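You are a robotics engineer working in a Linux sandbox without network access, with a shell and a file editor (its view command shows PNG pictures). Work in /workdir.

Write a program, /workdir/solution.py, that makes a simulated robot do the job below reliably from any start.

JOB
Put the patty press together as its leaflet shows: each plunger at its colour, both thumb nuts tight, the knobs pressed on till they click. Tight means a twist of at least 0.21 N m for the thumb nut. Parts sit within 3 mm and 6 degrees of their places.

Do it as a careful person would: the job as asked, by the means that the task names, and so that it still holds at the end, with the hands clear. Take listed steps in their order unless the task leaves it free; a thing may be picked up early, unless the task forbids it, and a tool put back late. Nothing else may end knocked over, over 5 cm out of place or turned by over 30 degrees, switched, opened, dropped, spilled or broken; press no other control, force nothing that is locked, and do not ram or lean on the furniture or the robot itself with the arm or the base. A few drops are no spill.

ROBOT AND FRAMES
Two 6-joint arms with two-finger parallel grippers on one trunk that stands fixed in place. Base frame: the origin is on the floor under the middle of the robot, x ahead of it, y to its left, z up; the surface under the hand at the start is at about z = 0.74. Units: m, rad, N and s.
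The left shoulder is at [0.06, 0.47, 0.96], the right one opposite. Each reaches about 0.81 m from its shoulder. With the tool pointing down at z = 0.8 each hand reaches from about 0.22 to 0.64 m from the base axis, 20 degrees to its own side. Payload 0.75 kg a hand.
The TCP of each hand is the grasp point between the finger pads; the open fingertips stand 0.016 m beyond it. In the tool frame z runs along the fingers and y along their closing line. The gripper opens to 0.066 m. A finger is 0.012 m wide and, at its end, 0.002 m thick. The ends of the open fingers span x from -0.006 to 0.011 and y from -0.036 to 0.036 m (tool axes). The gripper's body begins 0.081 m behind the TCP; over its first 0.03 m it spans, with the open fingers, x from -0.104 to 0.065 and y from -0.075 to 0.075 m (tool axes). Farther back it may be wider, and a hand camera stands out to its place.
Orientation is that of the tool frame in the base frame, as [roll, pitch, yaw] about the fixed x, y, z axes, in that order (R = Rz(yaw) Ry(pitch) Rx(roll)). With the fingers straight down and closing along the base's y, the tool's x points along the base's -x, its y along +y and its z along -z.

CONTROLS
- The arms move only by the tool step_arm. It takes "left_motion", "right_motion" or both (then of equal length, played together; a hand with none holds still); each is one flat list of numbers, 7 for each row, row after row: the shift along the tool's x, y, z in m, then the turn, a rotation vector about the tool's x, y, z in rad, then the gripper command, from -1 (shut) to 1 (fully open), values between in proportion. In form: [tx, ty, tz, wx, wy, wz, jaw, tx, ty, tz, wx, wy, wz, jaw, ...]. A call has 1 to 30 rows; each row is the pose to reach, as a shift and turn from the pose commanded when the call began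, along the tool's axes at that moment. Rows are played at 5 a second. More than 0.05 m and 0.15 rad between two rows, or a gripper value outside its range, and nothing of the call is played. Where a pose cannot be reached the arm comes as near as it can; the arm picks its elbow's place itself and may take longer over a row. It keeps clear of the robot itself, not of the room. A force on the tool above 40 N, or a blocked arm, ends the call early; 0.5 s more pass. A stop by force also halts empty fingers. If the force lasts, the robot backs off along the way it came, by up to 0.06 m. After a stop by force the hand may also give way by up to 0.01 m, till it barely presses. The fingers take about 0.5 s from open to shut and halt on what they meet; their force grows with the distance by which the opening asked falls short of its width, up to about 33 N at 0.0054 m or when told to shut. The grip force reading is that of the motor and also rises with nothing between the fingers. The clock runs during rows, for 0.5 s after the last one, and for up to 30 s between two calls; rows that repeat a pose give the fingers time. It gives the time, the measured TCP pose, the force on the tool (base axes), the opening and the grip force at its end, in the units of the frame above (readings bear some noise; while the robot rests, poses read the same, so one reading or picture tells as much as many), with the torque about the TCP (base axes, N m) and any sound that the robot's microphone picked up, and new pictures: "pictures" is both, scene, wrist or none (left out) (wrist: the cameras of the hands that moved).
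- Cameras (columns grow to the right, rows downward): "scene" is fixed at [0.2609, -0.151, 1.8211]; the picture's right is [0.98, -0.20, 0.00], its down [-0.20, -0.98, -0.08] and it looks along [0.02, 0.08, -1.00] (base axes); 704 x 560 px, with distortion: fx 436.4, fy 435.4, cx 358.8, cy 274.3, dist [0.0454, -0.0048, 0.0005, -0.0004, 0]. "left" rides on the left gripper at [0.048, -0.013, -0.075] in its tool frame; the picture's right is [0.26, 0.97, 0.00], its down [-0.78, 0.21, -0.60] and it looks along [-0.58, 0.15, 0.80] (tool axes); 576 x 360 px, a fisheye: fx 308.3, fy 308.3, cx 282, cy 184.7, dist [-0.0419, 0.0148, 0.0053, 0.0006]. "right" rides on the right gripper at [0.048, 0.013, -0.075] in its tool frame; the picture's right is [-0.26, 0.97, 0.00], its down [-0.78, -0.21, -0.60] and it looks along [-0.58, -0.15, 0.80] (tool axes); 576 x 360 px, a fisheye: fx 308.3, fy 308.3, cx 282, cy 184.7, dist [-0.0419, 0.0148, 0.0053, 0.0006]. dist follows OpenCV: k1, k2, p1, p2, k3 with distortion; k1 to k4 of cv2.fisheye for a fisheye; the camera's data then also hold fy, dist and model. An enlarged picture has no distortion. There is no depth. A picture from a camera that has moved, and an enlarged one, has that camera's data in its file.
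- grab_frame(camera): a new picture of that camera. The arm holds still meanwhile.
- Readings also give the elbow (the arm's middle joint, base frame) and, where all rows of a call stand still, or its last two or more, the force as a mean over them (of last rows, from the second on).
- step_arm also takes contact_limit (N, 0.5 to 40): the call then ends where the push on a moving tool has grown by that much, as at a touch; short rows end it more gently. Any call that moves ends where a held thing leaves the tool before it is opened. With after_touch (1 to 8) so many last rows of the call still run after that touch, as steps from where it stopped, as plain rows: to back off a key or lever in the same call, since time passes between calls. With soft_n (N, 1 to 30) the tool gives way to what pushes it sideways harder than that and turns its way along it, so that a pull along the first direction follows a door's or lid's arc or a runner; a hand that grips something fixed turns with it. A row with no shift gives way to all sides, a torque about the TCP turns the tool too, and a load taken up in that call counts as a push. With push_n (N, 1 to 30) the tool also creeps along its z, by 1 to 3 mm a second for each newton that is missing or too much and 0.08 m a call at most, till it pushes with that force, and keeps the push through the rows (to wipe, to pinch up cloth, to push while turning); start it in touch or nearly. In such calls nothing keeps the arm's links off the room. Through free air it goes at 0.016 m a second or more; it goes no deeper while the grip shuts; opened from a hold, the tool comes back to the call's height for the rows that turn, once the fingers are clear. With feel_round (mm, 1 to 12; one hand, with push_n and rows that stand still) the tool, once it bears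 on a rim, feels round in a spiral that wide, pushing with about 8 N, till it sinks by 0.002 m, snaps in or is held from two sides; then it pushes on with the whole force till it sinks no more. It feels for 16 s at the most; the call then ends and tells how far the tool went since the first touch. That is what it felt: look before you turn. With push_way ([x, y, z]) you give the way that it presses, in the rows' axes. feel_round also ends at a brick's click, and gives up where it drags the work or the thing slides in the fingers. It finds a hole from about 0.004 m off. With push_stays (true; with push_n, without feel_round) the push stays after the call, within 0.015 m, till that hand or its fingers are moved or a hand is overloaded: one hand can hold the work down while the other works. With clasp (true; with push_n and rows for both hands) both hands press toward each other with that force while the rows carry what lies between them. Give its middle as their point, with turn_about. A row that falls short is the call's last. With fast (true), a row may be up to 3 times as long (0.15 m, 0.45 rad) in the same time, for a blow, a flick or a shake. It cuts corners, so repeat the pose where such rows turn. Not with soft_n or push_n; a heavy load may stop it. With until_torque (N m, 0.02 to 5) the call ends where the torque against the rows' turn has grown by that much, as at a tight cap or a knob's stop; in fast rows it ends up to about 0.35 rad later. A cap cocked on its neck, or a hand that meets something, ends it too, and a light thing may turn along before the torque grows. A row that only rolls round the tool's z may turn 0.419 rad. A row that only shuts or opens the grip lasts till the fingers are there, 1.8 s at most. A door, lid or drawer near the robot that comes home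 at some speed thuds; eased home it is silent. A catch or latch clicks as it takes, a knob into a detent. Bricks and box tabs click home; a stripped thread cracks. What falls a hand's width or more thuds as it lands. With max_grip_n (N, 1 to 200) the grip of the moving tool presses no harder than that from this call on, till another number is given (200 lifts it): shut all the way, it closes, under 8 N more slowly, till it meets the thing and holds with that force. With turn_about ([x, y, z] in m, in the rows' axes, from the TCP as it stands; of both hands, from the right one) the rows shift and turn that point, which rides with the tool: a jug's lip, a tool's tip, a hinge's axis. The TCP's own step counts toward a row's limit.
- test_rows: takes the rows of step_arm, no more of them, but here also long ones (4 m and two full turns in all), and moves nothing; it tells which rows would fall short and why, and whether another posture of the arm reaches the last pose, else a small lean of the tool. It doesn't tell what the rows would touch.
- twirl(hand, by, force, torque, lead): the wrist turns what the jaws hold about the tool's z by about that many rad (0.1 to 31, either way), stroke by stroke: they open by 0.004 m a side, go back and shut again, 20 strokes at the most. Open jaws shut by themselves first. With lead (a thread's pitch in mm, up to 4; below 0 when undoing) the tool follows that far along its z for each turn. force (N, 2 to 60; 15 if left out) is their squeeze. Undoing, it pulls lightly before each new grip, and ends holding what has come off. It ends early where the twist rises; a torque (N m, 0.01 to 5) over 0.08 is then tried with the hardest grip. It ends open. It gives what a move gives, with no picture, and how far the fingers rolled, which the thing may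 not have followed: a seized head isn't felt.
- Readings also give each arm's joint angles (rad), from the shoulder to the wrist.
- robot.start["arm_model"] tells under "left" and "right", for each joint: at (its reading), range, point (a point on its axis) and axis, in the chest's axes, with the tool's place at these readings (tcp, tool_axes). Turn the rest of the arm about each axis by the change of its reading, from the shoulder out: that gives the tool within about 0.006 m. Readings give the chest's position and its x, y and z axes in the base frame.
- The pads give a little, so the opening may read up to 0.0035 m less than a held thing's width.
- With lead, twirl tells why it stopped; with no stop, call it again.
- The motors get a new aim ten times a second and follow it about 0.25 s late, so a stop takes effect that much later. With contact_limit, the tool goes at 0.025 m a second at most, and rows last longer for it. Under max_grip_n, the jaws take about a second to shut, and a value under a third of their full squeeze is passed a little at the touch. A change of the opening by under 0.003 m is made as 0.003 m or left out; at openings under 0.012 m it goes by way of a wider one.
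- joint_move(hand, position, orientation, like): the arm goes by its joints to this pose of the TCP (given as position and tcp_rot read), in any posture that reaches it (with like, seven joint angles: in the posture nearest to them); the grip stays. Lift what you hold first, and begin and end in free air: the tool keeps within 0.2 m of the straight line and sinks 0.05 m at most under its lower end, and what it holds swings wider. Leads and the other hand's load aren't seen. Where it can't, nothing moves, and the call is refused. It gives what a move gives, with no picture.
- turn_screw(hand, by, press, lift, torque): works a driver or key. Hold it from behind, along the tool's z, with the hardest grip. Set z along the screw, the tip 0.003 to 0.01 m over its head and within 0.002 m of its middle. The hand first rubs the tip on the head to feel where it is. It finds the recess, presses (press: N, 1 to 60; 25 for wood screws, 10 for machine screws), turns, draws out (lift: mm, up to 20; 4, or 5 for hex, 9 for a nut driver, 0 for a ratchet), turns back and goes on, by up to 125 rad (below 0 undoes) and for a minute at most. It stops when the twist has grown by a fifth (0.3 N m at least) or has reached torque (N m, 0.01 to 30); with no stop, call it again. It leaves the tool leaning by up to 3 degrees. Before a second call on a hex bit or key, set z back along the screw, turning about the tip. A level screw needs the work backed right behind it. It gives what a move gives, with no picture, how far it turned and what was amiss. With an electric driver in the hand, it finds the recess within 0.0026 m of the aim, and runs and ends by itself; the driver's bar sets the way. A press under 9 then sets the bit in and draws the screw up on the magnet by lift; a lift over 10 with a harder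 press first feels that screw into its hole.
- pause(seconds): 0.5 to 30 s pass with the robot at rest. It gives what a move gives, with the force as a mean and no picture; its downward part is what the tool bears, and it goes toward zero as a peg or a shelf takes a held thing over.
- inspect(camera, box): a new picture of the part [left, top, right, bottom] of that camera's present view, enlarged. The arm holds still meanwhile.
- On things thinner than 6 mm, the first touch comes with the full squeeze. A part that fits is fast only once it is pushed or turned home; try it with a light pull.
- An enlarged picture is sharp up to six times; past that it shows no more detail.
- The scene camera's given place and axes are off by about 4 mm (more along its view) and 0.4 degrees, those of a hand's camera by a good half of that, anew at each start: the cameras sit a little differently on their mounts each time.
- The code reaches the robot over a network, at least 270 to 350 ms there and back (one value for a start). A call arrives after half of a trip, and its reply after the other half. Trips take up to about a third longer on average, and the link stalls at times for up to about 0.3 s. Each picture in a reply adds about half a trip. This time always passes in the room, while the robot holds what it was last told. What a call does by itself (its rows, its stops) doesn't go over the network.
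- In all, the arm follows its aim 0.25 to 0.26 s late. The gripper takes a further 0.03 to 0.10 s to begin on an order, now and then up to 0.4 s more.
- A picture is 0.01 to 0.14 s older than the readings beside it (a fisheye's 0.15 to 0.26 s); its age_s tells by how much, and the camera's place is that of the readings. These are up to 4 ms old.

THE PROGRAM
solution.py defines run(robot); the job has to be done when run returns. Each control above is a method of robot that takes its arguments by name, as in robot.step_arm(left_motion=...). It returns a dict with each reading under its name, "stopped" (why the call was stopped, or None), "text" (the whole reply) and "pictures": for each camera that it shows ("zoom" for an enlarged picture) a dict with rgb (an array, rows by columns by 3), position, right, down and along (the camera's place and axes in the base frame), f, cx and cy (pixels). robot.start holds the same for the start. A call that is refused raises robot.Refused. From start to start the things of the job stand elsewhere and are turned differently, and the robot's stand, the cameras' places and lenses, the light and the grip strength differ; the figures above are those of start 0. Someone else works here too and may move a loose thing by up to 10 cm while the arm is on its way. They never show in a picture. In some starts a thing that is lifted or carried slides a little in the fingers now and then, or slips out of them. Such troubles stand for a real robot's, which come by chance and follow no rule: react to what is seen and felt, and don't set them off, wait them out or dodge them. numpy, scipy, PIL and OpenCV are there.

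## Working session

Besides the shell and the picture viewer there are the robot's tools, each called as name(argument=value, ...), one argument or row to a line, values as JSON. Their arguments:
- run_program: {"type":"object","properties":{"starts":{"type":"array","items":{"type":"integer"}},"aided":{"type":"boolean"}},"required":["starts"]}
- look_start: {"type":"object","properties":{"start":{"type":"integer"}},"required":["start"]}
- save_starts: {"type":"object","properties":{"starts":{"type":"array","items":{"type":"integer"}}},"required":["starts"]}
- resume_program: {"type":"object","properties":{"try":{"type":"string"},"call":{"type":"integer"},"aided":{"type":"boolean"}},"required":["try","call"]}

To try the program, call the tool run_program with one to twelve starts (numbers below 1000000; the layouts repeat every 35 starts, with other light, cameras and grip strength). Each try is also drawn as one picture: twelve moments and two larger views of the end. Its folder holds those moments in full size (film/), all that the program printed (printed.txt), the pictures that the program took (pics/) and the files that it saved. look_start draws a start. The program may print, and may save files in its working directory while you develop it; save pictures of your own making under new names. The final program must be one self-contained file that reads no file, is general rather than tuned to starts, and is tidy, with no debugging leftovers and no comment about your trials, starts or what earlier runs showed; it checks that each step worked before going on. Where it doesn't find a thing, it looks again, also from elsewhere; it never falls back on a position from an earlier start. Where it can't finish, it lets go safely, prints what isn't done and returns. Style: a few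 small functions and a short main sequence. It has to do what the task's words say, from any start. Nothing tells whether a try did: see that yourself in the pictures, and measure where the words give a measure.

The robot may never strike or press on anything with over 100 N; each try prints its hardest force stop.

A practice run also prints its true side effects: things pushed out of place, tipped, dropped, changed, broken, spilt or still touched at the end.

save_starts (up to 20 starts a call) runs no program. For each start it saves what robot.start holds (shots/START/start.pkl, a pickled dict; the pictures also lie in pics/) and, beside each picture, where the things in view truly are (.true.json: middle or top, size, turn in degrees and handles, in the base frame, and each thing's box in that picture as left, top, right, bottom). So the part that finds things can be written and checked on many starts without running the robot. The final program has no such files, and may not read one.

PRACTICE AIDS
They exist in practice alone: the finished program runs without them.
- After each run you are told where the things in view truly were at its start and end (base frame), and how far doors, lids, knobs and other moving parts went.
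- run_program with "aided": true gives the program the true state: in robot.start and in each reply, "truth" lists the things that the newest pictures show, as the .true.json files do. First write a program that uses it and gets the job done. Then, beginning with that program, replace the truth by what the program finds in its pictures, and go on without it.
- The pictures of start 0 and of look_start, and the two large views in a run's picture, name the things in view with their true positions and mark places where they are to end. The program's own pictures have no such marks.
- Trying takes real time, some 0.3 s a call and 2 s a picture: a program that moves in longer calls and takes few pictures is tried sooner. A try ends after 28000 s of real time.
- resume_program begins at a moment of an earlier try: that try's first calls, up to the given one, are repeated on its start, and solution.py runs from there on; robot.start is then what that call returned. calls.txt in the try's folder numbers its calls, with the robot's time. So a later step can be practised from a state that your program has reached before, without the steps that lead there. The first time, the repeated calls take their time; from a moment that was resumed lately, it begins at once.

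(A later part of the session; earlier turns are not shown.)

```bash
cd /workdir; cat src/c_vision.py src/d_survey.py
```

```text
# ---------------------------------------------------------------- pictures

WOOD = np.array([1.0, 0.81, 0.58])
EDGE_WEIGHT = 0.25


def ramp(value, low, high):
    return np.clip((value - low) / (high - low), 0, 1)


def likeness(rgb, tone):
    """How much colours, scaled so that the table reads as WOOD, look like a tone (0 to 1)."""
    if tone[0] == '-':
        return 1 - likeness(rgb, tone[1:])
    red, green, blue = np.moveaxis(np.maximum(rgb, 0) + 0.03, -1, 0)
    warm, cool = np.log(red / green), np.log(blue / green)
    if tone == 'teal':
        return ramp(warm, 0.0, -0.45) * ramp(cool, -0.45, -0.25) * ramp(cool, 0.35, 0.2)
    if tone == 'green':
        return ramp(warm, 0.0, -0.45) * ramp(cool, -0.15, -0.35)
    if tone == 'blue':
        return ramp(warm, 0.0, -0.35) * ramp(cool, 0.1, 0.3)
    if tone == 'red':
        return ramp(warm, 0.35, 0.7) * ramp(cool, -0.55, -0.35)
    if tone in ('yellow', 'brass'):
        return ramp(cool, -0.42, -0.85 if tone == 'yellow' else -0.7) * ramp(warm, -0.2, 0) * ramp(red, 0.15, 0.35)
    if tone == 'grey':
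        return ramp(cool, -0.3, -0.1) * ramp(abs(warm), 0.3, 0.15) * ramp(green, 0.15, 0.45)
    if tone == 'black':
        return ramp(red + green + blue, 1.6, 0.9) * ramp(abs(warm), 0.6, 0.4)
    if tone == 'hole':
        return ramp(red, 0.65, 0.3)
    return ramp(abs(warm - 0.21), 0.2, 0.1) * ramp(abs(cool + 0.37), 0.27, 0.17) * ramp(red, 0.25, 0.45)


def wood_colour(rgb, otherwise):
    pixels = rgb[::3, ::3].reshape(-1, 3) + 1.0
    warm, cool = np.log(pixels[:, 0] / pixels[:, 1]), np.log(pixels[:, 2] / pixels[:, 1])
    wood = (warm > 0.04) & (warm < 0.45) & (cool < -0.15) & (cool > -0.65) & (pixels[:, 0] > 60)
    return np.median(pixels[wood], axis=0) if wood.mean() > 0.08 else otherwise


class View:
    """A picture with its camera."""

    def __init__(self, picture, wood=140 * WOOD):
        self.lens = picture
        self.frame = pose(picture['position'], Rotation.from_matrix(
            np.column_stack([picture['right'], picture['down'], picture['along']])).as_matrix())
        self.wood = wood_colour(picture['rgb'], wood)
        self.rgb = cv2.GaussianBlur((picture['rgb'] * (WOOD / self.wood)).astype(np.float32), (0, 0), 0.7)
        self.size = np.array(self.rgb.shape[1::-1])

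    @property
    def eye(self):
        return self.frame[:3, 3]

    def project(self, points):
        x, y, z = np.moveaxis((points - self.eye) @ self.frame[:3, :3], -1, 0)
        lens, across = self.lens, np.hypot(x, y) + 1e-12
        if lens.get('model') == 'fisheye':
            angle = np.arctan2(across, z)
            scale = angle * np.polyval([*lens['dist'][::-1], 1], angle ** 2) / across
        else:
            scale = 1 / np.maximum(z, 1e-6)
            scale = scale * np.polyval([*lens.get('dist', (0, 0))[1::-1], 1], (across * scale) ** 2)
        return np.stack([lens['cx'] + lens['f'] * scale * x, lens['cy'] + lens.get('fy', lens['f']) * scale * y], -1)

    def covers(self, pixels, margin=0):
        return ((pixels >= margin) & (pixels <= self.size - 1 - margin)).all(-1)

    def sample(self, pixels, image=None):
        grid = np.clip(pixels, -1, self.size).astype(np.float32)
        return cv2.remap(self.rgb if image is None else image, grid[..., 0], grid[..., 1], cv2.INTER_LINEAR,
                         borderMode=cv2.BORDER_REPLICATE)


def border(view, corners, spacing):
    """Points along a convex shape's border as the view sees it, and the same points nudged outward."""
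    sight = corners.mean(0) - view.eye
    sight /= norm(sight)
    side = np.cross(sight, np.eye(3)[np.argmin(abs(sight))])
    side /= norm(side)
    rays = corners - view.eye
    if (rays @ sight).min() < 0.002:
        return np.zeros((2, 0, 3))
    flat = rays @ np.c_[side, np.cross(sight, side)] / (rays @ sight)[:, None]
    order = cv2.convexHull((1e3 * flat).astype(np.float32), returnPoints=False).ravel()
    start, end = rays[order], rays[np.roll(order, -1)]
    normal = np.cross(end, start)
    span = norm(normal, axis=1) / (norm(start, axis=1) * norm(end, axis=1)) * view.lens['f']
    total = np.r_[0, np.cumsum(span)]
    count = int(np.clip(total[-1] / spacing, 12, 400))
    along = np.interp((np.arange(count) + 0.5) / count * total[-1], total, np.arange(len(total)))
    edge = along.astype(int)
    points = view.eye + start[edge] + (along - edge)[:, None] * (end - start)[edge]
    return np.array([points, points + 0.5 * MM * normal[edge] / norm(normal[edge], axis=1)[:, None]])


class Edges:
    """The borders of some parts that a view should show, given all things that may hide them."""

    def __init__(self, view, parts, things, spacing=4.0):
        found = [(border(view, carry(part.frame, corners), spacing), tone, index)
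                 for index, part in enumerate(parts) for corners, tone in part.outlines()]
        points, outside = np.concatenate([pair for pair, _, _ in found], axis=1)
        tones = np.concatenate([[tone] * pair.shape[1] for pair, tone, _ in found])
        owner = np.concatenate([[index] * pair.shape[1] for pair, _, index in found]).astype(int)
        shown = view.covers(view.project(points), 4)
        for thing in things:
            back = inv(thing.frame)
            own = owner == (parts.index(thing) if thing in parts else -1)
            for chosen, margin in ((own & shown, -0.2 * MM), (~own & shown, 1.0 * MM)):
                for solid in thing.solids if chosen.any() else ():
                    shown[chosen] &= ~solid.blocks(carry(back, view.eye), carry(back, points[chosen]), margin)
            alike = shown & (tones == thing.tone) & (thing.tone != 'grey')
            for solid in thing.solids if alike.any() else ():
                shown[alike] &= ~solid.blocks(carry(back, view.eye), carry(back, 3 * outside[alike] - 2 * view.eye), 0)
        self.points, self.outside, self.tones, self.owner = points[shown], outside[shown], tones[shown], owner[shown]

    def in_picture(self, view, motion):
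        pixels = view.project(carry(motion, self.points))
        normals = view.project(carry(motion, self.outside)) - pixels
        return pixels, normals / (norm(normals, axis=1)[:, None] + 1e-12)

    def search(self, view, motion, reach):
        """Looks across each border for the step out of its tone; gives pixels, normals and strengths."""
        pixels, normals = self.in_picture(view, motion)
        steps = np.arange(-np.ceil(reach) - 2.5, np.ceil(reach) + 2.6, 0.5)
        line = view.sample(pixels[:, None] + steps[:, None] * normals[:, None])
        like = np.zeros(line.shape[:2])
        for tone in set(self.tones):
            like[self.tones == tone] = likeness(line[self.tones == tone], tone)
        slope = norm(line[:, 6:-4] - line[:, 4:-6], axis=2)
        drop = np.clip(like[:, 1:-9] - like[:, 9:-1], 0, 1)
        steps, rows = steps[5:-5], np.arange(len(line))
        peak = np.pad((slope[:, 1:-1] >= slope[:, :-2]) & (slope[:, 1:-1] >= slope[:, 2:]), ((0, 0), (1, 1)))
        strength = peak * drop * ramp(slope, 0.01, 0.06)
        best = np.argmax(strength * slope ** 0.3 * (1 - 0.5 * (steps / steps[-1]) ** 2), axis=1).clip(1, len(steps) - 2)
        before, top, after = (slope[rows, best + k] for k in (-1, 0, 1))
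        offset = steps[best] + 0.25 * np.clip((after - before) / (2 * top - before - after + 1e-9), -1, 1)
        found = pixels + offset[:, None] * normals
        return found, normals, ramp(strength[rows, best], 0.1, 0.5) * view.covers(found, 2)


class Fit:
    """The rigid motion about a pivot that brings parts onto their borders in some views.

    spread holds how far (m, rad) each of the six ways is expected to be off (0 holds that way fixed), or is the
    root of their covariance. support tells for each part how much of its expected border was found, seen how
    many points of it were expected, and doubt is the covariance that is left.
    """

    def __init__(self, views, parts, things, pivot, spread, reaches=(8, 4, 2)):
        edges = [(view, Edges(view, parts, things)) for view in views]
        edges = [(view, edge) for view, edge in edges if len(edge.points)]
        self.spread = np.diag(spread) if np.ndim(spread) == 1 else spread
        self.pivot, self.amounts, self.doubt = pivot, np.zeros(6), self.spread @ self.spread.T
        self.seen, self.support = np.zeros(len(parts)), np.zeros(len(parts))
        if edges:
            for reach in reaches:
                found = [edge.search(view, self.motion, reach) for view, edge in edges]
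                for width in (reach / 2, reach / 3, reach / 4):
                    misfit, strength = self.improve(edges, found, max(width, 0.5))
            owner = np.concatenate([edge.owner for _, edge in edges])
            self.seen = np.bincount(owner, minlength=len(parts))
            self.support = np.bincount(owner, strength * (abs(misfit) < 1.5), len(parts)) / np.maximum(self.seen, 1)

    @property
    def motion(self):
        return twist(self.spread @ self.amounts, self.pivot)

    @property
    def quality(self):
        return self.support @ self.seen / self.seen.sum() if self.seen.sum() >= 12 else 0.0

    def improve(self, edges, found, width):
        def misfit_at(amounts):
            motion = twist(self.spread @ amounts, self.pivot)
            return np.concatenate([((view.project(carry(motion, edge.points)) - pixels) * normals).sum(1)
                                   for (view, edge), (pixels, normals, _) in zip(edges, found)])
        misfit, strength = misfit_at(self.amounts), np.concatenate([strength for _, _, strength in found])
        slopes = np.stack([(misfit_at(self.amounts + 1e-4 * way) - misfit) * 1e4 for way in np.eye(6)], 1)
        weight = EDGE_WEIGHT * strength / (1 + (misfit / (2 * width)) ** 2) ** 2
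        cover = inv(slopes.T @ (weight[:, None] * slopes) + np.eye(6))
        step = -cover @ (slopes.T @ (weight * misfit) + self.amounts)
        self.amounts, self.doubt = self.amounts + step, self.spread @ cover @ self.spread.T
        return misfit + slopes @ step, strength


def best_guess(view, parts, things, pivot, guesses):
    """Of many motions (rows of six), the one that lays the parts' borders best onto the picture."""
    edges = Edges(view, parts, things, spacing=10.0)
    if not len(edges.points):
        return np.eye(4)
    _, normals = edges.in_picture(view, np.eye(4))
    moved = np.einsum('gij,nj->gni', Rotation.from_rotvec(guesses[:, 3:]).as_matrix(), edges.points - pivot) + pivot + guesses[:, None, :3]
    pixels, score = view.project(moved), np.zeros(len(guesses))
    for tone in set(edges.tones):
        like, pick = cv2.GaussianBlur(likeness(view.rgb, tone).astype(np.float32), (0, 0), 2.0), edges.tones == tone
        at, out = pixels[:, pick], 3 * normals[pick]
        score += ((view.sample(at - out, like) - view.sample(at + out, like)) * view.covers(at)).sum(1)
    return twist(guesses[np.argmax(score)], pivot)


def grid(*ranges):
    """All combinations of (half width, step) ranges; 0 stands for a way that is held."""
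    axes = [np.arange(-r[0], r[0] + 1e-9, r[1]) if r else [0.0] for r in ranges]
    return np.stack(np.meshgrid(*axes, indexing='ij'), -1).reshape(-1, len(axes))


# ---------------------------------------------------------------- finding the parts from above

CELL = 1.5 * MM
ON_TABLE = (5 * MM, 5 * MM, 0, 0, 0, 0)
# kind, tone, how many, and the heights and the radius (mm) of its widest round
ROUND_PARTS = [('disc', 'teal', 3, (10,), 23.5), ('ring', 'grey', 3, (42,), 28), ('spacer', 'black', 2, (3, 53), 11),
               *[('plunger', tone, 1, (8,), 23.5) for tone in COLOURS],
               *[('knob', tone, 1, (20,), 18) for tone in COLOURS], ('nut', 'brass', 2, (15,), 15)]


class Plan:
    """Views flattened onto level planes over a rectangle of the table."""

    def __init__(self, views, low, high):
        self.views = views
        self.xy = np.stack(np.meshgrid(*[np.arange(a, b, CELL) for a, b in zip(low, high)], indexing='ij'), -1)

    def likeness(self, tone, height):
        points = np.dstack([self.xy, np.full(self.xy.shape[:2], TABLE + height * MM)])
        rgb = np.zeros(points.shape, np.float32)
        for view in self.views:
            pixels = view.project(points)
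            rgb = np.where(view.covers(pixels, 1)[..., None], view.sample(pixels), rgb)
        return likeness(rgb, tone).astype(np.float32)

    def peaks(self, score, count, apart):
        score = score.copy()
        for _ in range(count):
            at = np.unravel_index(np.argmax(score), score.shape)
            if score[at] > 0.15:
                yield self.xy[at], score[at]
            score[norm(self.xy - self.xy[at], axis=2) < apart] = 0


def band_mean(image, inner, outer):
    """The mean over a round band (mm) about each cell of a plan."""
    span = np.arange(-int(outer * MM / CELL) - 1, int(outer * MM / CELL) + 2) * CELL / MM
    distance = np.hypot(span[:, None], span)
    kernel = ((distance >= inner) & (distance <= outer)).astype(np.float32)
    return cv2.filter2D(image, -1, kernel / kernel.sum())


def round_score(plan, kind, tone, height, radius):
    like = plan.likeness(tone, height)
    if kind == 'ring':
        score = (band_mean(like, 25.3, 27.7) - band_mean(like, 30, 34)) * band_mean(plan.likeness('hole', height), 0, 18)
    elif kind == 'nut':
        score = (band_mean(like, 6, 14) - band_mean(like, 18, 22)) * band_mean(plan.likeness('hole', height), 0, 2.5)
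    else:
        score = np.minimum(band_mean(like, 0, radius / 2), band_mean(like, 0.75 * radius, radius - 1))
        score -= band_mean(like, radius + 1.5, radius + 5.5)
    return score * ramp(band_mean(plan.likeness('wood', 0), radius + 5, radius + 25), 0.15, 0.45)


def settle(views, part, things, spread=ON_TABLE, reaches=(5, 3, 2)):
    """Moves a part's frame onto its borders in the views and tells how much of them was found."""
    fit = Fit(views, [part], things, part.place.copy(), spread, reaches)
    part.frame = fit.motion @ part.frame
    return fit.quality


def long_blobs(plan, mask, length, width):
    """The frames of the mask's patches that are about this long and wide (mm)."""
    for contour in cv2.findContours(mask.astype(np.uint8), cv2.RETR_EXTERNAL, cv2.CHAIN_APPROX_NONE)[0]:
        corners = plan.xy[0, 0] + CELL * cv2.boxPoints(cv2.minAreaRect(contour))[:, ::-1]
        short, long = sorted([corners[1] - corners[0], corners[2] - corners[1]], key=norm)
        if abs(norm(long) / MM - length) < 0.12 * length and abs(norm(short) / MM - width) < 0.3 * width + 3:
            yield pose([*corners.mean(0), TABLE], turn(UP * np.arctan(-long[0] / (long[1] + 1e-9))))


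def find_base(views, plan):
    """The base, from its row of three coloured labels."""
    tones = [plan.likeness(tone, PLATE) for tone in COLOURS]
    row = cv2.morphologyEx(cv2.morphologyEx(1.0 * (sum(tones) > 0.5), cv2.MORPH_OPEN, np.ones((3, 3))),
                           cv2.MORPH_CLOSE, np.ones((15, 15)))
    found = []
    for frame in long_blobs(plan, row, 182, 13):
        for half_turn in (0, np.pi):
            middle = frame @ pose(axes=turn(UP * half_turn)) @ pose([39 * MM, 0, 0])
            spots = (carry(middle, [(-39 * MM, y * MM, 0) for y in PEGS])[:, :2] - plan.xy[0, 0]) / CELL
            labels = [COLOURS[np.argmax([like[tuple(spot.round().astype(int))] for like in tones])] for spot in spots]
            base = Part('base', 'grey', middle, labels)
            if len(set(labels)) == 3:
                found.append((settle(views, base, [base], (5 * MM, 5 * MM, 0, 0, 0, 3 * DEG)), base))
    return max(found, key=lambda pair: pair[0]) if found else (0, None)


def find_loose(views, plan, known):
    """The loose parts that stand upright in the plan, apart from the known things."""
    parts = []
    for frame in long_blobs(plan, plan.likeness('blue', 6) > 0.5, 270, 34):
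        bar = Part('bar', 'blue', frame)
        if all(thing.kind != 'bar' for thing in known + parts) and settle(views, bar, known + [bar], (5 * MM, 5 * MM, 0, 0, 0, 3 * DEG)) > 0.5:
            parts.append(bar)
    for kind, tone, count, heights, radius in ROUND_PARTS:
        count -= sum((thing.kind, thing.tone) == (kind, tone) for thing in known)
        scores, found = np.min([round_score(plan, kind, tone, height, radius) for height in heights], 0), []
        for xy, score in plan.peaks(scores, count and count + 4, 1.5 * radius * MM):
            part = Part(kind, tone, pose([*xy, TABLE]))
            if not any(overlap(part, other) for other in known + parts):
                found.append((settle(views, part, known + parts + [part]), score, part))
        found.sort(key=lambda entry: -entry[0] * entry[1])
        if DEBUG: print(kind, tone, [(round(float(s), 2), round(float(t), 2)) for s, t, _ in found])  # dev
        parts += [part for support, _, part in found[:count] if support > 0.4]
    return parts


def overlap(part, other):
    """Whether a part's middle lies within another thing's outline, seen from above."""
    corners = carry(other.frame, np.concatenate([solid.corners for solid in other.solids]))[:, :2]
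    return cv2.pointPolygonTest(cv2.convexHull(corners.astype(np.float32)), tuple(part.place[:2]), True) > -5 * MM
```

```bash
cd /workdir; cat src/e_arm.py src/f_plan.py
```

```text
# ---------------------------------------------------------------- the arms

SHOULDERS = {'left': np.array([0.06, 0.47, 0.96]), 'right': np.array([0.06, -0.47, 0.96])}
UPPER, CRANK, FORE, HAND = np.hypot(0.05955, 0.3), np.arctan2(0.05955, 0.3), 0.3, 0.1997
AXES = np.eye(3)[[2, 1, 1, 2, 1, 2]]
LINKS = np.array([(0, 0, 0), (0.05955, 0, 0.3), (0, 0, FORE), (0, 0, 0), (0, 0, HAND), (0, 0, 0)])
LOWEST, HIGHEST = np.array([(-2.9, 2.9), (-1.7, 1.22), (CRANK + 0.25, 2.9), (-2.0, 2.0), (0.2, 2.12), (-2.92, 2.92)]).T
STIFFNESS = np.array([70.0, 265.0, 230.0, 30.0, 75.0, 20.0])
WIDEST, PINCH = 0.066, np.array([2, 0, 10]) * MM


def chain(shoulder, joints):
    """The frame after each link; the last one is the tool's."""
    frames = [pose(shoulder)]
    for angle, axis, link in zip(joints, AXES, LINKS):
        axes = turn(axis * angle)
        frames.append(frames[-1] @ pose(axes @ link, axes))
    return frames[1:]


def jacobian(shoulder, joints):
    frames = np.array(chain(shoulder, joints))
    axes = np.einsum('nij,nj->ni', frames[:, :3, :3], AXES)
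    return np.c_[np.cross(axes, frames[-1, :3, 3] - np.r_[[shoulder], frames[:-1, :3, 3]]), axes].T


def solve(shoulder, tool):
    """The joint angles for a pose of the tool, with the elbow up; out of reach, the elbow comes out straight."""
    x, y, z = wrist = tool[:3, 3] - HAND * tool[:3, 2] - shoulder
    bend = np.arccos(np.clip((wrist @ wrist - UPPER ** 2 - FORE ** 2) / (2 * UPPER * FORE), -1, 1))
    heading = np.arctan2(y, x)
    upper = np.arctan2(np.hypot(x, y), z) - np.arctan2(FORE * np.sin(bend), UPPER + FORE * np.cos(bend))
    rest = turn((0, -upper - bend, 0)) @ turn((0, 0, -heading)) @ tool[:3, :3]
    return np.array([heading, upper - CRANK, bend + CRANK, np.arctan2(rest[1, 2], rest[0, 2]),
                     np.arccos(np.clip(rest[2, 2], -1, 1)), np.arctan2(rest[2, 1], -rest[2, 0])])


def sag_and_play(joints):
    """How far each joint hangs past its command, and how far friction holds it off that."""
    fore = FORE * np.sin(joints[1] + joints[2])
    out = UPPER * np.sin(joints[1] + CRANK) + fore
    return (np.array([0, 0.043 * out, 0.031 * fore + 0.013 * np.sin(joints[1] + joints[2] + joints[4]), 0, 0, 0]),
            np.array([0.0044, 0.0015 + 0.0217 * out, 0.005, 0.0014, 0.001, 0.0046]))


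class Arm:
    """What is known of one arm. Its error holds six joint offsets and a shift, which turn readings into the map's poses."""

    def __init__(self, side, reply):
        self.side, self.shoulder = side, SHOULDERS[side]
        self.error, self.doubt = np.zeros(9), np.diag(np.square([0.02, 0.02, 0.02, 0.05, 0.05, 0.05] + [0.008] * 3))
        self.opening, self.load, self.held, self.grip = WIDEST, 0.0, None, None
        self.lens_shifts, self.wood, self.seen_at = [], 140 * WOOD, None
        self.read(reply)
        self.command = self.reading

    def read(self, reply):
        axes = Rotation.from_euler('xyz', reply[f'{self.side}_tcp_rot']).as_matrix()
        self.reading, self.width = pose(reply[f'{self.side}_position'], axes), reply[f'{self.side}_width']
        self.joints = solve(self.shoulder, self.reading)

    @property
    def tool(self):
        return self.tool_at(self.joints)

    def tool_at(self, joints):
        return shifted(chain(self.shoulder, joints + self.error[:6])[-1], self.error[6:])

    def joints_for(self, tool):
        return solve(self.shoulder, shifted(tool, -self.error[6:])) - self.error[:6]

    def reaches(self, tool, spare=0.0):
        joints = self.joints_for(tool)
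        return np.all((joints > LOWEST + spare) & (joints < HIGHEST - spare))

    def drawn_in(self, tool):
        """The pose, drawn level toward the shoulder as far as needed to reach it."""
        inward = (self.shoulder - tool[:3, 3]) * (1, 1, 0)
        for _ in range(60):
            if self.joints_for(tool)[2] > LOWEST[2]:
                break
            tool = shifted(tool, 0.004 * inward)
        return tool

    def give(self, joints, force):
        """How far the joints give under a force at the tool."""
        return jacobian(self.shoulder, joints)[:3].T @ force / STIFFNESS

    def commands(self, path, pushes):
        """The poses to command so that the joints follow a path while the tool pushes with these forces.

        Each joint is led by its friction the way it goes; the last pose lets the lead go.
        """
        way, before, result = np.zeros(6), self.joints, []
        for index, (joints, push) in enumerate(zip(path, pushes)):
            way = np.clip(way + (joints - before) / 0.0015, -1, 1) * (index < len(path) - 1)
            sag, play = sag_and_play(joints)
            aim = joints - sag + play * way + self.give(joints, push + self.load * UP)
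            result.append(chain(self.shoulder, np.clip(aim, LOWEST - 0.1, HIGHEST))[-1])
            before = joints
        return result

    def weigh(self, aim):
        """Learns what the hand bears from how far it hangs under its aim."""
        drop = (self.tool_at(aim) - self.tool)[2, 3]
        self.load += 0.7 * np.clip(drop / (jacobian(self.shoulder, aim)[2] @ self.give(aim, UP)), -3, 3)
        self.load = np.clip(self.load, -3, 6)

    def fingers(self, tool, width):
        return [Part('finger', 'black', tool @ np.diag([1, side, 1, 1]) @ pose([0, width / 2, 0])) for side in (1, -1)]

    def body(self, tool, width):
        return self.fingers(tool, width) + [Part('hand', 'black', tool)]


def eased(length, step):
    """Shares of a way, one for each row, that start and end gently and never step farther than this."""
    count = int(np.ceil(length / step))
    speeds = np.r_[0.3, 0.7, np.ones(count - 2), 0.7, 0.3] if count > 2 else np.ones(count + 1)
    return np.cumsum(speeds) / speeds.sum()


def joint_path(arm, stops):
    """Rows of joint angles through some stops."""
    path = []
    for start, end in zip(stops, stops[1:]):
        sweep = [jacobian(arm.shoulder, joints) @ (end - start) for joints in (start, (start + end) / 2, end)]
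        length = max(max(norm(six[:3]) / 0.033, norm(six[3:]) / 0.115) for six in sweep)
        path += [start + share * (end - start) for share in eased(length, 1.0)] if length > 0.02 else [end]
    return path


def line_paths(arms, ends, step, spin=0.08):
    """Rows of joint angles for each arm, that take the points between the fingertips along straight lines together."""
    sixes = [gap(arm.tool @ pose(PINCH), end @ pose(PINCH)) for arm, end in zip(arms, ends)]
    shares = eased(max(max(norm(six[:3]) / step, norm(six[3:]) / spin) for six in sixes), 1.0)
    return [[arm.joints_for(arm.drawn_in(twist(share * six, carry(arm.tool, PINCH)) @ arm.tool)) for share in shares]
            for arm, six in zip(arms, sixes)]


class Body:
    """The robot's calls, in terms of the arms."""

    def __init__(self, robot):
        self.robot = robot
        self.arms = [Arm(side, robot.start) for side in SHOULDERS]

    def call(self, name, **arguments):
        reply = getattr(self.robot, name)(**arguments)
        for arm in self.arms:
            arm.read(reply)
        if 'sound' in reply['text'] or 'hear' in reply['text']: log('SOUND', [l for l in reply['text'].splitlines() if 'sound' in l or 'hear' in l])  # dev
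        return reply

    def joint_move(self, arm, reading):
        self.call('joint_move', hand=arm.side, position=reading[:3, 3].tolist(),
                  orientation=Rotation.from_matrix(reading[:3, :3]).as_euler('xyz').tolist())
        arm.command = reading

    def play(self, arms, paths, pushes=None, look=False, **options):
        """Plays rows of joint angles, one path for each arm, and comes to rest at their ends."""
        paths = [list(path) + [path[-1]] * 3 for path in paths]
        pushes = np.zeros((len(paths[0]), 3)) if pushes is None else list(pushes) + [pushes[-1]] * 3
        plans = [arm.commands(path, pushes) for arm, path in zip(arms, paths)]
        calls = np.array_split(np.arange(len(pushes)), -(-len(pushes) // 30))
        for rows in calls:
            motions = {f'{arm.side}_motion': [float(x) for row in rows for x in self.row(arm, plan[row])]
                       for arm, plan in zip(arms, plans)}
            reply = self.call('step_arm', pictures='wrist' if look and rows is calls[-1] else 'none', **motions, **options)
            for arm, plan in zip(arms, plans):
                arm.command = arm.reading if reply['stopped'] else plan[rows[-1]]
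            if reply['stopped']:
                log('STOPPED', reply['stopped'])  # dev
                break
        return reply

    @staticmethod
    def row(arm, command):
        step = inv(arm.command) @ command
        return [*step[:3, 3], *turn_of(step[:3, :3]), max(-1.0, 2 * arm.opening / WIDEST - 1)]

    def move(self, arms, ends, step=0.012, look=False):
        """A straight move through free air."""
        paths = line_paths(arms, ends, step)
        reply = self.play(arms, paths, look=look)
        for arm, path in zip(arms, paths):
            arm.weigh(path[-1])
        return reply

    def align(self, arms, ends, within=0.6 * MM):
        """Moves till the readings put each tool right over its end."""
        for _ in range(5):
            self.move(arms, ends, 0.008)
            misses = np.array([gap(arm.tool, end) for arm, end in zip(arms, ends)])
            if norm(misses[:, :2], axis=1).max() < within and abs(misses[:, 2]).max() < 3 * within:
                break
        log('align', _, misses * 1e3, [arm.load for arm in arms])  # dev

    def set_jaws(self, arms, opening):
        for arm in arms:
            arm.opening = opening
        return self.call('step_arm', pictures='none',
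                         **{f'{arm.side}_motion': self.row(arm, arm.command) * 3 for arm in arms})
# ---------------------------------------------------------------- planning grasps and routes

# kind: its width across the grip, the grip's height over its foot and the opening to come and go with (mm)
GRIPS = {'disc': (47, 10.5, 62), 'ring': (56, 29, 66), 'plunger': (12, 50, 30), 'spacer': (23, 41, 37),
         'bar': (32, 9, 48), 'nut': (30, 11, 42), 'knob': (36, 19, 50)}
GRIPS = {kind: namedtuple('Grip', 'width height opening')(*np.array(sizes) * MM) for kind, sizes in GRIPS.items()}
LEANS = sorted(np.arange(-63, 64, 7) * DEG, key=abs)
HEADINGS = np.arange(24) * 15 * DEG
BACKDROP = (0.76, 0.35)
Hold = namedtuple('Hold', 'cost arm tool end', defaults=(np.inf, None, None, None))


def headroom(part):
    """How far over its grip the fingertips are clear of a part."""
    return part.height - GRIPS[part.kind].height + 9 * MM


def cloud_of(things):
    return np.concatenate([carry(thing.frame, solid.skin) for thing in things for solid in thing.solids])


def clearance(pieces, cloud):
    """How near some moving pieces come to the cloud's points beside them, the table or the back of the bench."""
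    nearest = 0.04
    for piece in pieces:
        corners = carry(piece.frame, np.concatenate([solid.corners for solid in piece.solids]))
        points = carry(inv(piece.frame), cloud[cloud[:, 2] > corners[:, 2].min() - (piece.kind != 'finger') * 0.04])
        nearest = min(nearest, *(solid.distance(points) for solid in piece.solids))
        if piece.kind == 'hand':
            heights = corners[:, 2] - TABLE
            nearest = min(nearest, heights.min(), (BACKDROP[0] + BACKDROP[1] * heights - corners[:, 0]).min())
    return nearest


def grasp_pose(point, heading, lean):
    """The tool pinching a point with its closing line level; a positive lean has the camera behind the fingers."""
    axes = turn(UP * heading) @ turn((0, -lean, 0)) @ np.diag([-1.0, 1.0, -1.0])
    return pose(point - axes @ PINCH, axes)


def stance_cost(arm, part, tool, rise, cloud):
    """How awkward it is to come straight down to a grip from rise above it, and to come and go with open fingers."""
    clear = shifted(tool, headroom(part) * UP)
    if not (arm.reaches(tool, 0.02) and arm.reaches(shifted(tool, rise * UP), 0.02)
            and abs(gap(clear, arm.drawn_in(clear))[:3] @ tool[:3, 1]) < 2 * MM):
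        return np.inf
    room, joints = clearance(arm.body(tool, GRIPS[part.kind].opening), cloud) / MM, arm.joints_for(shifted(tool, rise * UP))
    tight = np.maximum(0, 0.25 - np.minimum(joints - LOWEST, HIGHEST - joints)) @ (0, 0, 4, 2, 2, 3)
    return 3 * max(0, 1 - room / 16) ** 2 + tight if room > 2.5 else np.inf


class Stances:
    """The ways for an arm to hold a part with its foot at a frame, worked out lean by lean."""

    def __init__(self, arm, part, frame, rise, cloud):
        self.arm, self.part, self.rise, self.cloud, self.known = arm, part, rise, cloud, {}
        self.point, self.headings = carry(frame, GRIPS[part.kind].height * UP), HEADINGS
        if part.kind == 'bar':
            outward = frame[:3, 1] * np.sign(frame[1, 1] * arm.shoulder[1])
            self.point, self.headings = self.point + POSTS[0] * MM * outward, [np.arctan2(-outward[1], -outward[0])]

    def cost(self, tool):
        return stance_cost(self.arm, self.part, tool, self.rise, self.cloud)

    def at(self, lean):
        if lean not in self.known:
            tools = [grasp_pose(self.point, heading, lean) for heading in self.headings]
            self.known[lean] = [(cost, self.arm.joints_for(tool)[5], tool) for tool in tools if (cost := self.cost(tool)) < np.inf]
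        return self.known[lean]


class Strokes(Stances):
    """Stances from which the part can also be turned clockwise, the farther the better."""

    def stroke(self, tool):
        """The longest handy turn from a pose, and what it costs."""
        worst, best = 0.0, (np.inf, 0.0)
        for angle in HEADINGS[:10]:
            worst = max(worst, super().cost(twist(np.r_[0, 0, 0, -angle * UP], self.point) @ tool))
            if worst == np.inf:
                break
            best = min(best, (worst + 5 / angle, angle)) if angle > 0.6 else best
        return best

    def cost(self, tool):
        return self.stroke(tool)[0]


def best_hold(start, end):
    """The best way for one arm to take a part from one stance to another, with its foot in the camera's view."""
    best, foot = Hold(), GRIPS[start.part.kind].height
    for lean in LEANS:
        price = (lean / (25 * DEG)) ** 2 + 0.3 * (lean < 0) + ramp(abs(foot * np.sin(lean) - 3 * MM), 0.022, 0.04) * 3
        if price < best.cost:
            for (cost, roll, tool), (end_cost, end_roll, end_tool) in product(start.at(lean), end.at(lean)):
                total = price + cost + end_cost + abs(roll - end_roll) * (0.1 + abs(lean))
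                if total < best.cost:
                    best = Hold(total, start.arm, tool, end_tool)
    return best


def route(arm, end, cloud):
    """Rows of joint angles to a pose: up, across and down, no higher than needed to keep clear."""
    def room(joints):
        tool = arm.tool_at(joints)
        load = [Part(arm.held.kind, arm.held.tone, tool @ arm.grip)] if arm.held else []
        lowest = [piece.place[2] - TABLE for piece in load] + [tool[2, 3] - 0.017 - TABLE]
        pieces = arm.body(tool, max(arm.width, arm.opening))
        return min(*lowest, clearance(pieces + load, cloud), clearance(pieces[:2], cloud + 0.02 * UP))
    options = []
    for height in np.arange(min(arm.tool[2, 3], end[2, 3]), TABLE + 0.36, 0.02):
        stops = [arm.joints_for(arm.drawn_in(shifted(tool, max(0, height - tool[2, 3]) * UP))) for tool in (arm.tool, end)]
        least = min(room(joints) for joints in np.linspace(*stops, 4 + int(norm(stops[1] - stops[0])[()] / 0.04)))
        options.append((least, stops))
        if least > 0.02:
            break
    least, stops = max(options, key=lambda option: option[0])
    log('route', least * 1e3, len(options))  # dev
    return joint_path(arm, [arm.joints, *stops, arm.joints_for(end)])
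```

```bash
cd /workdir; cat src/g_sight.py src/h_bench.py src/i_job.py
```

```text
# ---------------------------------------------------------------- what a hand's camera tells

DRIFT = np.diag(np.square([0.002, 0.002, 0.002, 0.005, 0.005, 0.005] + [0.002] * 3))
TURNED = grid(0, 0, 0, *[(8 * DEG, 1.33 * DEG)] * 3)


class Sight:
    """A hand camera's picture, tied to the arm's belief of where its tool is."""

    def __init__(self, arm, picture):
        self.arm, self.picture = arm, View(picture, arm.wood)
        self.mount, arm.wood = inv(arm.reading) @ self.picture.frame, self.picture.wood

    @property
    def view(self):
        shift = np.median([np.zeros(3), *self.arm.lens_shifts, *self.arm.lens_shifts], axis=0)
        self.picture.frame = self.arm.tool @ shifted(self.mount, shift)
        return self.picture

    def hiders(self):
        arm = self.arm
        if arm.held:
            arm.held.frame = arm.tool @ arm.grip
        return arm.fingers(arm.tool, arm.width)

    def find_mount(self):
        """Learns from the fingertips how far the camera sits off its nominal place."""
        tool, fingers = self.arm.tool, self.hiders()
        tips = [Part('tip', 'black', finger.frame) for finger in fingers]
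        fit = Fit([self.view], tips, [], tool[:3, 3], [2 * MM] * 3 + [0] * 3, (12, 8, 5, 3, 2))
        if fit.support.min() > 0.5:
            self.arm.lens_shifts.append((inv(fit.motion @ tool) @ self.view.frame - self.mount)[:3, 3])
        log('mount', fit.support, (inv(fit.motion @ tool) @ self.view.frame - self.mount)[:3, 3] * 1e3)  # dev

    def find_grip(self):
        """Measures how the held part sits in the fingers and tells how well it was seen."""
        arm, part = self.arm, self.arm.held
        spread = [3 * MM] * 3 + [3 * DEG, 3 * DEG, 3 * DEG * (part.kind == 'bar')]
        before = arm.grip  # dev
        for reaches in ((12, 8, 5), (4, 2, 2)):
            fit = Fit([self.view], [part], self.hiders() + [part], carry(arm.tool, PINCH), spread, reaches)
            arm.grip = inv(arm.tool) @ fit.motion @ part.frame
        log('grip', str(part), fit.quality, fit.seen, gap(arm.tool @ before, arm.tool @ arm.grip) * ([1e3] * 3 + [1 / DEG] * 3))  # dev
        return fit.quality

    def correct(self, motion):
        """Shares a motion of the map in the picture out among the arm's errors; gives their gain."""
        arm, seen = self.arm, inv(motion) @ self.arm.tool
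        for _ in range(2):
            slopes = self.slopes()
            gain = arm.doubt @ slopes.T @ inv(slopes @ arm.doubt @ slopes.T)
            arm.error = arm.error + gain @ gap(arm.tool, seen)
        return gain

    def slopes(self):
        return np.c_[jacobian(self.arm.shoulder, self.arm.joints + self.arm.error[:6]), np.eye(6)[:, :3]]

    def locate(self, things, wide=False):
        """Corrects the arm's error so that the map lies on the picture; gives how well each thing was seen."""
        arm, marks = self.arm, [thing for thing in things if thing is not self.arm.held]
        before, tool = arm.error, arm.tool
        moved = 1.0 if arm.seen_at is None else min(1.0, 0.05 + norm(arm.joints - arm.seen_at))
        arm.doubt = arm.doubt + moved * DRIFT
        if wide:
            self.correct(best_guess(self.view, marks, self.hiders() + things, self.view.eye, TURNED))
        for reaches in ((14, 8, 5), (4, 2, 2)):
            prior = self.slopes() @ arm.doubt @ self.slopes().T
            fit = Fit([self.view], marks, self.hiders() + things, arm.tool[:3, 3], np.linalg.cholesky(prior), reaches)
            gain = self.correct(fit.motion)
        log('locate', arm.side, fit.quality, fit.seen.sum(), gap(tool, arm.tool) * ([1e3] * 3 + [1 / DEG] * 3), np.sqrt(np.diag(fit.doubt)) * ([1e3] * 3 + [1 / DEG] * 3))  # dev
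        if fit.quality < 0.35:
            arm.error = before
            return None
        arm.doubt, arm.seen_at = arm.doubt - gain @ (prior - fit.doubt) @ gain.T, arm.joints
        return {mark: support for mark, support, seen in zip(marks, fit.support, fit.seen) if seen > 25}

    def refit(self, part, things, spread, reaches=(10, 6, 3, 2)):
        """Moves a part's place on the map to where the picture shows it; tells how well it was seen."""
        before = part.frame
        quality = settle([self.view], part, self.hiders() + things, spread, reaches)
        log('refit', str(part), quality, gap(before, part.frame) * ([1e3] * 3 + [1 / DEG] * 3))  # dev
        if quality < 0.4:
            part.frame = before
        return quality
# ---------------------------------------------------------------- the bench: the map and both arms

AREA = (0.22, -0.52), (0.8, 0.58)
HOVER = 20 * MM
PECKS = MM * np.array([(0, 0, 0), (0, 0, 0), (1.5, 0, 0), (-0.8, 1.4, 0), (-0.8, -1.4, 0), (1.3, 2.2, 0), (-2.6, 0, 0), (1.3, -2.2, 0)])


class Missed(Exception):
    """A thing was not where the map or the hand should have it."""


class Bench(Body):
    def __init__(self, robot):
        super().__init__(robot)
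        self.base, self.parts, self.bare = None, [], None

    @property
    def things(self):
        return [self.base] + self.parts

    def cloud(self, without=None):
        return cloud_of([thing for thing in self.things if thing is not without])

    def rest_pose(self, arm):
        place = np.array([0.28, np.sign(arm.shoulder[1]) * 0.6, 1.04])
        return grasp_pose(place, np.arctan2(*(place - arm.shoulder)[1::-1]), 0)

    def travel(self, arm, end, look=False):
        """Takes a hand over everything to a pose."""
        return self.play([arm], [route(arm, end, self.cloud(arm.held))], look=look)

    def park(self, but=()):
        for arm in self.arms:
            if arm not in but and norm(gap(arm.tool, self.rest_pose(arm))[:3]) > 0.05:
                self.travel(arm, self.rest_pose(arm))

    def overview(self):
        """Enlarged pictures of the whole working area from above."""
        whole = View(self.robot.grab_frame(camera='scene')['pictures']['scene'])
        xs, ys = (np.linspace(low, high, count) for low, high, count in zip(*AREA, (3, 4)))
        views = []
        for x, y in product(zip(xs - 0.02, xs[1:] + 0.02), zip(ys - 0.02, ys[1:] + 0.02)):
            pixels = np.clip(whole.project(np.array(list(product(x, y, (TABLE, TABLE + 0.05))))), 0, whole.size)
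            box = np.r_[pixels.min(0), pixels.max(0)].astype(int)
            if (box[2:] - box[:2]).min() > 30:
                views.append(View(self.robot.inspect(camera='scene', box=box.tolist())['pictures']['zoom']))
        return views

    def survey(self):
        """Maps the base, every part that is still loose and the bare table."""
        if self.base:
            self.park()
        else:
            for arm in self.arms:
                self.joint_move(arm, self.rest_pose(arm))
        views = self.overview()
        plan = Plan(views, *AREA)
        self.base = self.base or find_base(views, plan)[1]
        if self.base is None:
            raise Failed('the base was not found')
        self.parts = [part for part in self.parts if part.fitted]
        self.parts += find_loose(views, plan, self.things)
        self.bare = plan.xy[::12, ::12][band_mean(plan.likeness('wood', 0), 0, 45)[::12, ::12] > 0.85]
        log('survey', len(self.parts), self.base.place)  # dev
        note('map', self.things)  # dev

    def look(self, arm, reply):
        """Takes in a hand's picture: how it holds its part, and where it truly is."""
        sight = Sight(arm, reply['pictures'][arm.side])
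        if arm.held is None:
            sight.find_mount()
        elif sight.find_grip() < 0.25:
            note('sight', sight, self.things)  # dev
            raise Missed(f'the {arm.held} is not in the hand')
        sight.found = sight.locate(self.things, arm.seen_at is None) or sight.locate(self.things, True)
        note('sight', sight, self.things)  # dev
        return sight

    def find_feet(self, arm):
        """Lets an arm learn its errors from a few looks at the base."""
        toward = (self.base.place - arm.shoulder) * (1, 1, 0)
        heading = np.arctan2(toward[1], toward[0])
        self.park(but=[arm])
        for reach, lean, spin in ((0.4, 10, 0), (0.5, 20, 0.6), (0.52, 5, -0.6)):
            place = arm.shoulder * (1, 1, 0) + toward * reach / norm(toward) + (TABLE + 0.19) * UP
            self.look(arm, self.travel(arm, grasp_pose(place, heading + spin, lean * DEG), look=True))

    def lower(self, arms, ends, careful):
        """Comes down to the ends in short steps; gives the height that is left where it can go no farther."""
        start = np.mean([arm.tool[2, 3] - end[2, 3] for arm, end in zip(arms, ends)])
        left = start
        while left > 1.5 * MM:
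            step = min(left + 0.5 * MM, 6 * MM if start - left < careful else 10 * MM)
            paths = line_paths(arms, [shifted(end, (left - step) * UP) for end in ends], 3 * MM)
            stopped = self.play(arms, paths)['stopped']
            heights = [arm.tool[2, 3] - end[2, 3] for arm, end in zip(arms, ends)]
            before, left = left, max(heights)
            log('lower', [gap(end, arm.tool)[:3] * 1e3 for arm, end in zip(arms, ends)])  # dev
            if stopped or before - left < min(0.25 * step, step - 2 * MM):
                break
        return left

    def grasp(self, part, holds):
        """Finds a part again with each hand's camera and takes hold of it."""
        def tools(rise):
            return [arm.drawn_in(shifted(part.frame @ inv(grip), rise * UP)) for arm, grip in zip(arms, grips)]

        def find(arm, reply):
            spread = ON_TABLE + 3 * DEG * np.eye(6)[5] * (part.kind == 'bar')
            if self.look(arm, reply).refit(part, self.things, spread) < 0.4:
                raise Missed(f'the {part} is not where it was')
        arms, grips = [hold.arm for hold in holds], [inv(hold.tool) @ part.frame for hold in holds]
        self.park(but=arms)
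        for index, arm in enumerate(arms):
            arm.opening = GRIPS[part.kind].opening
            find(arm, self.travel(arm, tools(headroom(part) + 30 * MM)[index], look=True))
        reply = self.move(arms, tools(headroom(part) + 6 * MM), look=True)
        for arm in arms:
            find(arm, reply)
        self.align(arms, tools(headroom(part) + 4 * MM), 1.2 * MM)
        if self.lower(arms, tools(0), 0) > 4 * MM:
            raise Missed(f'the fingers met something beside the {part}')
        self.set_jaws(arms, 0.0)
        log('closed', [arm.width * 1e3 for arm in arms], [gap(tool, arm.tool)[:3] * 1e3 for arm, tool in zip(arms, tools(0))])  # dev
        if any(abs(arm.width - GRIPS[part.kind].width + 1.5 * MM) > 4 * MM for arm in arms):
            raise Missed(f'the fingers missed the {part}')
        for arm in arms:
            arm.held, arm.grip = part, inv(arm.tool) @ part.frame

    def over(self, arms, goal, height):
        """The poses of the tools that hold the part this high over its goal."""
        return [arm.drawn_in(shifted(goal @ inv(arm.grip), height * UP)) for arm in arms]

    def bring(self, arms, goal, height):
        """Lifts the held part and takes it to a height over its goal; gives the last reply."""
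        self.move(arms, [shifted(arm.tool, 20 * MM * UP) for arm in arms])
        ends = self.over(arms, goal, height)
        if len(arms) == 1:
            return self.travel(arms[0], ends[0], look=True)
        self.move(arms, [shifted(arm.tool, (end - arm.tool)[2, 3] * UP) for arm, end in zip(arms, ends)])
        return self.move(arms, ends, look=True)

    def insert(self, arms, goal, entry, guided):
        """Lowers the held part onto its goal, trying beside it where it meets a rim higher than guided."""
        left, reply = entry, self.bring(arms, goal, entry + HOVER)
        for peck in PECKS:
            for arm in arms:
                self.look(arm, reply)
            reply = self.move(arms, self.over(arms, goal, left + 7 * MM), look=True)
            for arm in arms:
                self.look(arm, reply)
            self.align(arms, self.over(arms, shifted(goal, peck), left + 4 * MM))
            note('aligned', self)  # dev
            left = self.lower(arms, self.over(arms, shifted(goal, peck), 0), 10 * MM)
            if left < guided:
                return left
            reply = self.move(arms, [shifted(arm.tool, 12 * MM * UP) for arm in arms], look=True)
        raise Missed(f'the {arms[0].held} does not go on')

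    def let_go(self, arms):
        """Opens the fingers and lifts them clear of the part; gives the last reply."""
        part = arms[0].held
        self.set_jaws(arms, GRIPS[part.kind].opening)
        for arm in arms:
            arm.held, arm.load = None, 0.0
        return self.move(arms, [shifted(arm.tool, (headroom(part) + 16 * MM) * UP) for arm in arms], look=True)

    def back_off(self):
        """Opens and lifts the hands that are at work."""
        for arm in self.arms:
            if arm.opening < WIDEST or arm.tool[2, 3] < TABLE + 0.12:
                self.set_jaws([arm], min(WIDEST, max(arm.width + 8 * MM, arm.opening)))
                arm.held, arm.load = None, 0.0
                self.move([arm], [shifted(arm.tool, 40 * MM * UP)])
# ---------------------------------------------------------------- the job

# kind: the heights (mm over the table) of its foot when it is home, meets its first guide and is safely guided
SEATS = {'disc': (14, 22, 18), 'ring': (14, 29, 24), 'plunger': (29, 56, 48), 'spacer': (14, 97, 70), 'bar': (69, 133, 75),
         'nut': (81, 97, 101), 'knob': (123, 133, 137)}
PLACES = {'spacer': POSTS, 'bar': (0,), 'nut': POSTS}
GUIDES = {'ring': 'disc', 'plunger': 'ring', 'knob': 'plunger'}
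Leg = namedtuple('Leg', 'holds goal entry guided')


def seat_of(bench, kind, y):
    """Where a part's foot belongs."""
    seat = bench.base.frame @ pose((0, y * MM, SEATS[kind][0] * MM))
    for guide in bench.parts:
        if guide.fitted and guide.kind == GUIDES.get(kind) and norm((guide.place - seat[:3, 3])[:2]) < 0.01:
            seat[:2, 3] = carry(guide.frame, guide.height * UP)[:2]
    return seat


def free_spots(bench, part, arms):
    """Places on bare table to set a part down at, the handiest for these arms first."""
    cloud, spots = bench.cloud(part)[:, :2], []
    for spot in sorted(bench.bare, key=lambda xy: max(norm(xy - arm.shoulder[:2]) for arm in arms)):
        if norm(cloud - spot, axis=1).min() > 0.05 and all(norm(spot - other) > 0.05 for other in spots):
            spots.append(spot)
    return [pose([*spot, TABLE]) for spot in spots[:5]]


def plan_leg(bench, part, seat):
    """The next leg of a part's way: straight to its seat, or else to a spot from where that is easier."""
    cloud, (home, entry, guided) = bench.cloud(part), np.array(SEATS[part.kind]) * MM
    entry, guided = entry - home, guided - home
    starts = {arm: Stances(arm, part, part.frame, 15 * MM, cloud) for arm in bench.arms}
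    ends = {arm: (Strokes if part.kind == 'nut' else Stances)(arm, part, seat, entry + 8 * MM, cloud) for arm in bench.arms}
    holds = [best_hold(starts[arm], ends[arm]) for arm in bench.arms]
    teams = [holds] if part.kind == 'bar' else [[hold] for hold in holds]
    legs = [(max(hold.cost for hold in team), Leg(team, seat, entry, guided)) for team in teams]
    if part.kind != 'bar' and min(hold.cost for hold in holds) > 4:
        first, second = (min(bench.arms, key=lambda arm: norm(spot - arm.shoulder)) for spot in (part.place, seat[:3, 3]))
        for spot in free_spots(bench, part, (first, second)):
            hold = best_hold(starts[first], Stances(first, part, spot, 15 * MM, cloud))
            onward = best_hold(Stances(second, part, spot, 15 * MM, cloud), ends[second])
            legs.append((hold.cost + onward.cost + 2, Leg([hold], spot, 0.0, 5 * MM)))
    cost, leg = min(legs, key=lambda pair: pair[0])
    if cost == np.inf:
        raise Failed(f'no way was found to bring the {part} to its place')
    log('plan', str(part), np.array([cost for cost, _ in legs]), [(hold.arm.side, -np.arcsin(hold.tool[2, 0]) / DEG, hold.arm.joints_for(hold.tool)[5], hold.arm.joints_for(hold.end)[5]) for hold in leg.holds], 'relay' * int(leg.entry == 0))  # dev
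    goal = leg.holds[0].end @ inv(leg.holds[0].tool) @ part.frame
    return leg._replace(goal=pose(leg.goal[:3, 3], goal[:3, :3]))


def next_task(bench, kind):
    """The seat to fill next, the hardest first, with the loose part that suits it; None once all are filled."""
    seats = {y: seat_of(bench, kind, y) for y in PLACES.get(kind, PEGS)}
    seats = {y: seat for y, seat in seats.items()
             if not any(part.fitted and part.kind == kind and norm(gap(part.frame, seat)[:2]) < 0.02 for part in bench.parts)}
    if not seats:
        return None

    def strain(part, y):
        if part.tone in COLOURS and part.tone != bench.base.labels[PEGS.index(y)]:
            return np.inf
        return min(max(norm(spot - arm.shoulder) for spot in (part.place, seats[y][:3, 3])) for arm in bench.arms) ** 6
    loose = [part for part in bench.parts if part.kind == kind and not part.fitted]
    pairings = [list(zip(parts, seats)) for parts in permutations(loose, len(seats))]
    pairs = min(pairings, key=lambda pairs: sum(strain(*pair) for pair in pairs), default=[])
    if not pairs or max(strain(*pair) for pair in pairs) == np.inf:
        raise Missed(f'a {kind} is missing')
    part, y = max(pairs, key=lambda pair: strain(*pair))
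    return part, seats[y]


def carry_out(bench, part, leg):
    """Takes a part along one leg of its way."""
    arms = [hold.arm for hold in leg.holds]
    bench.grasp(part, leg.holds)
    left = bench.insert(arms, leg.goal, leg.entry, leg.guided)
    if leg.entry and part.kind in ('nut', 'knob'):
        note('state', bench)  # dev
        raise Failed('experiment')
    reply = bench.let_go(arms)
    part.frame, part.fitted = leg.goal, leg.entry > 0
    for arm in arms:
        quality = bench.look(arm, reply).refit(part, bench.things, [1.5 * MM] * 2 + [0.5 * MM] + [0.5 * DEG] * 2 + [0])
    log('placed', str(part), left * 1e3, quality)  # dev


def fit_all(bench, kind):
    for _ in range(9):
        try:
            note('state', bench)  # dev
            task = next_task(bench, kind)
            if task is None:
                return
            carry_out(bench, task[0], plan_leg(bench, *task))
        except Missed as trouble:
            print(f'Looking again: {trouble}.')
            log('MISSED', trouble)  # dev
            bench.back_off()
            bench.survey()
    raise Failed(f'not every {kind} could be fitted')


def run(robot):
    robot = Rec(robot)  # dev
    bench = Bench(robot)
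    bench.survey()
    for arm in bench.arms:
        bench.find_feet(arm)
    try:
        for kind in SEATS:
            fit_all(bench, kind)
    except Failed as trouble:
        print(f'Not done: {trouble}.')
```

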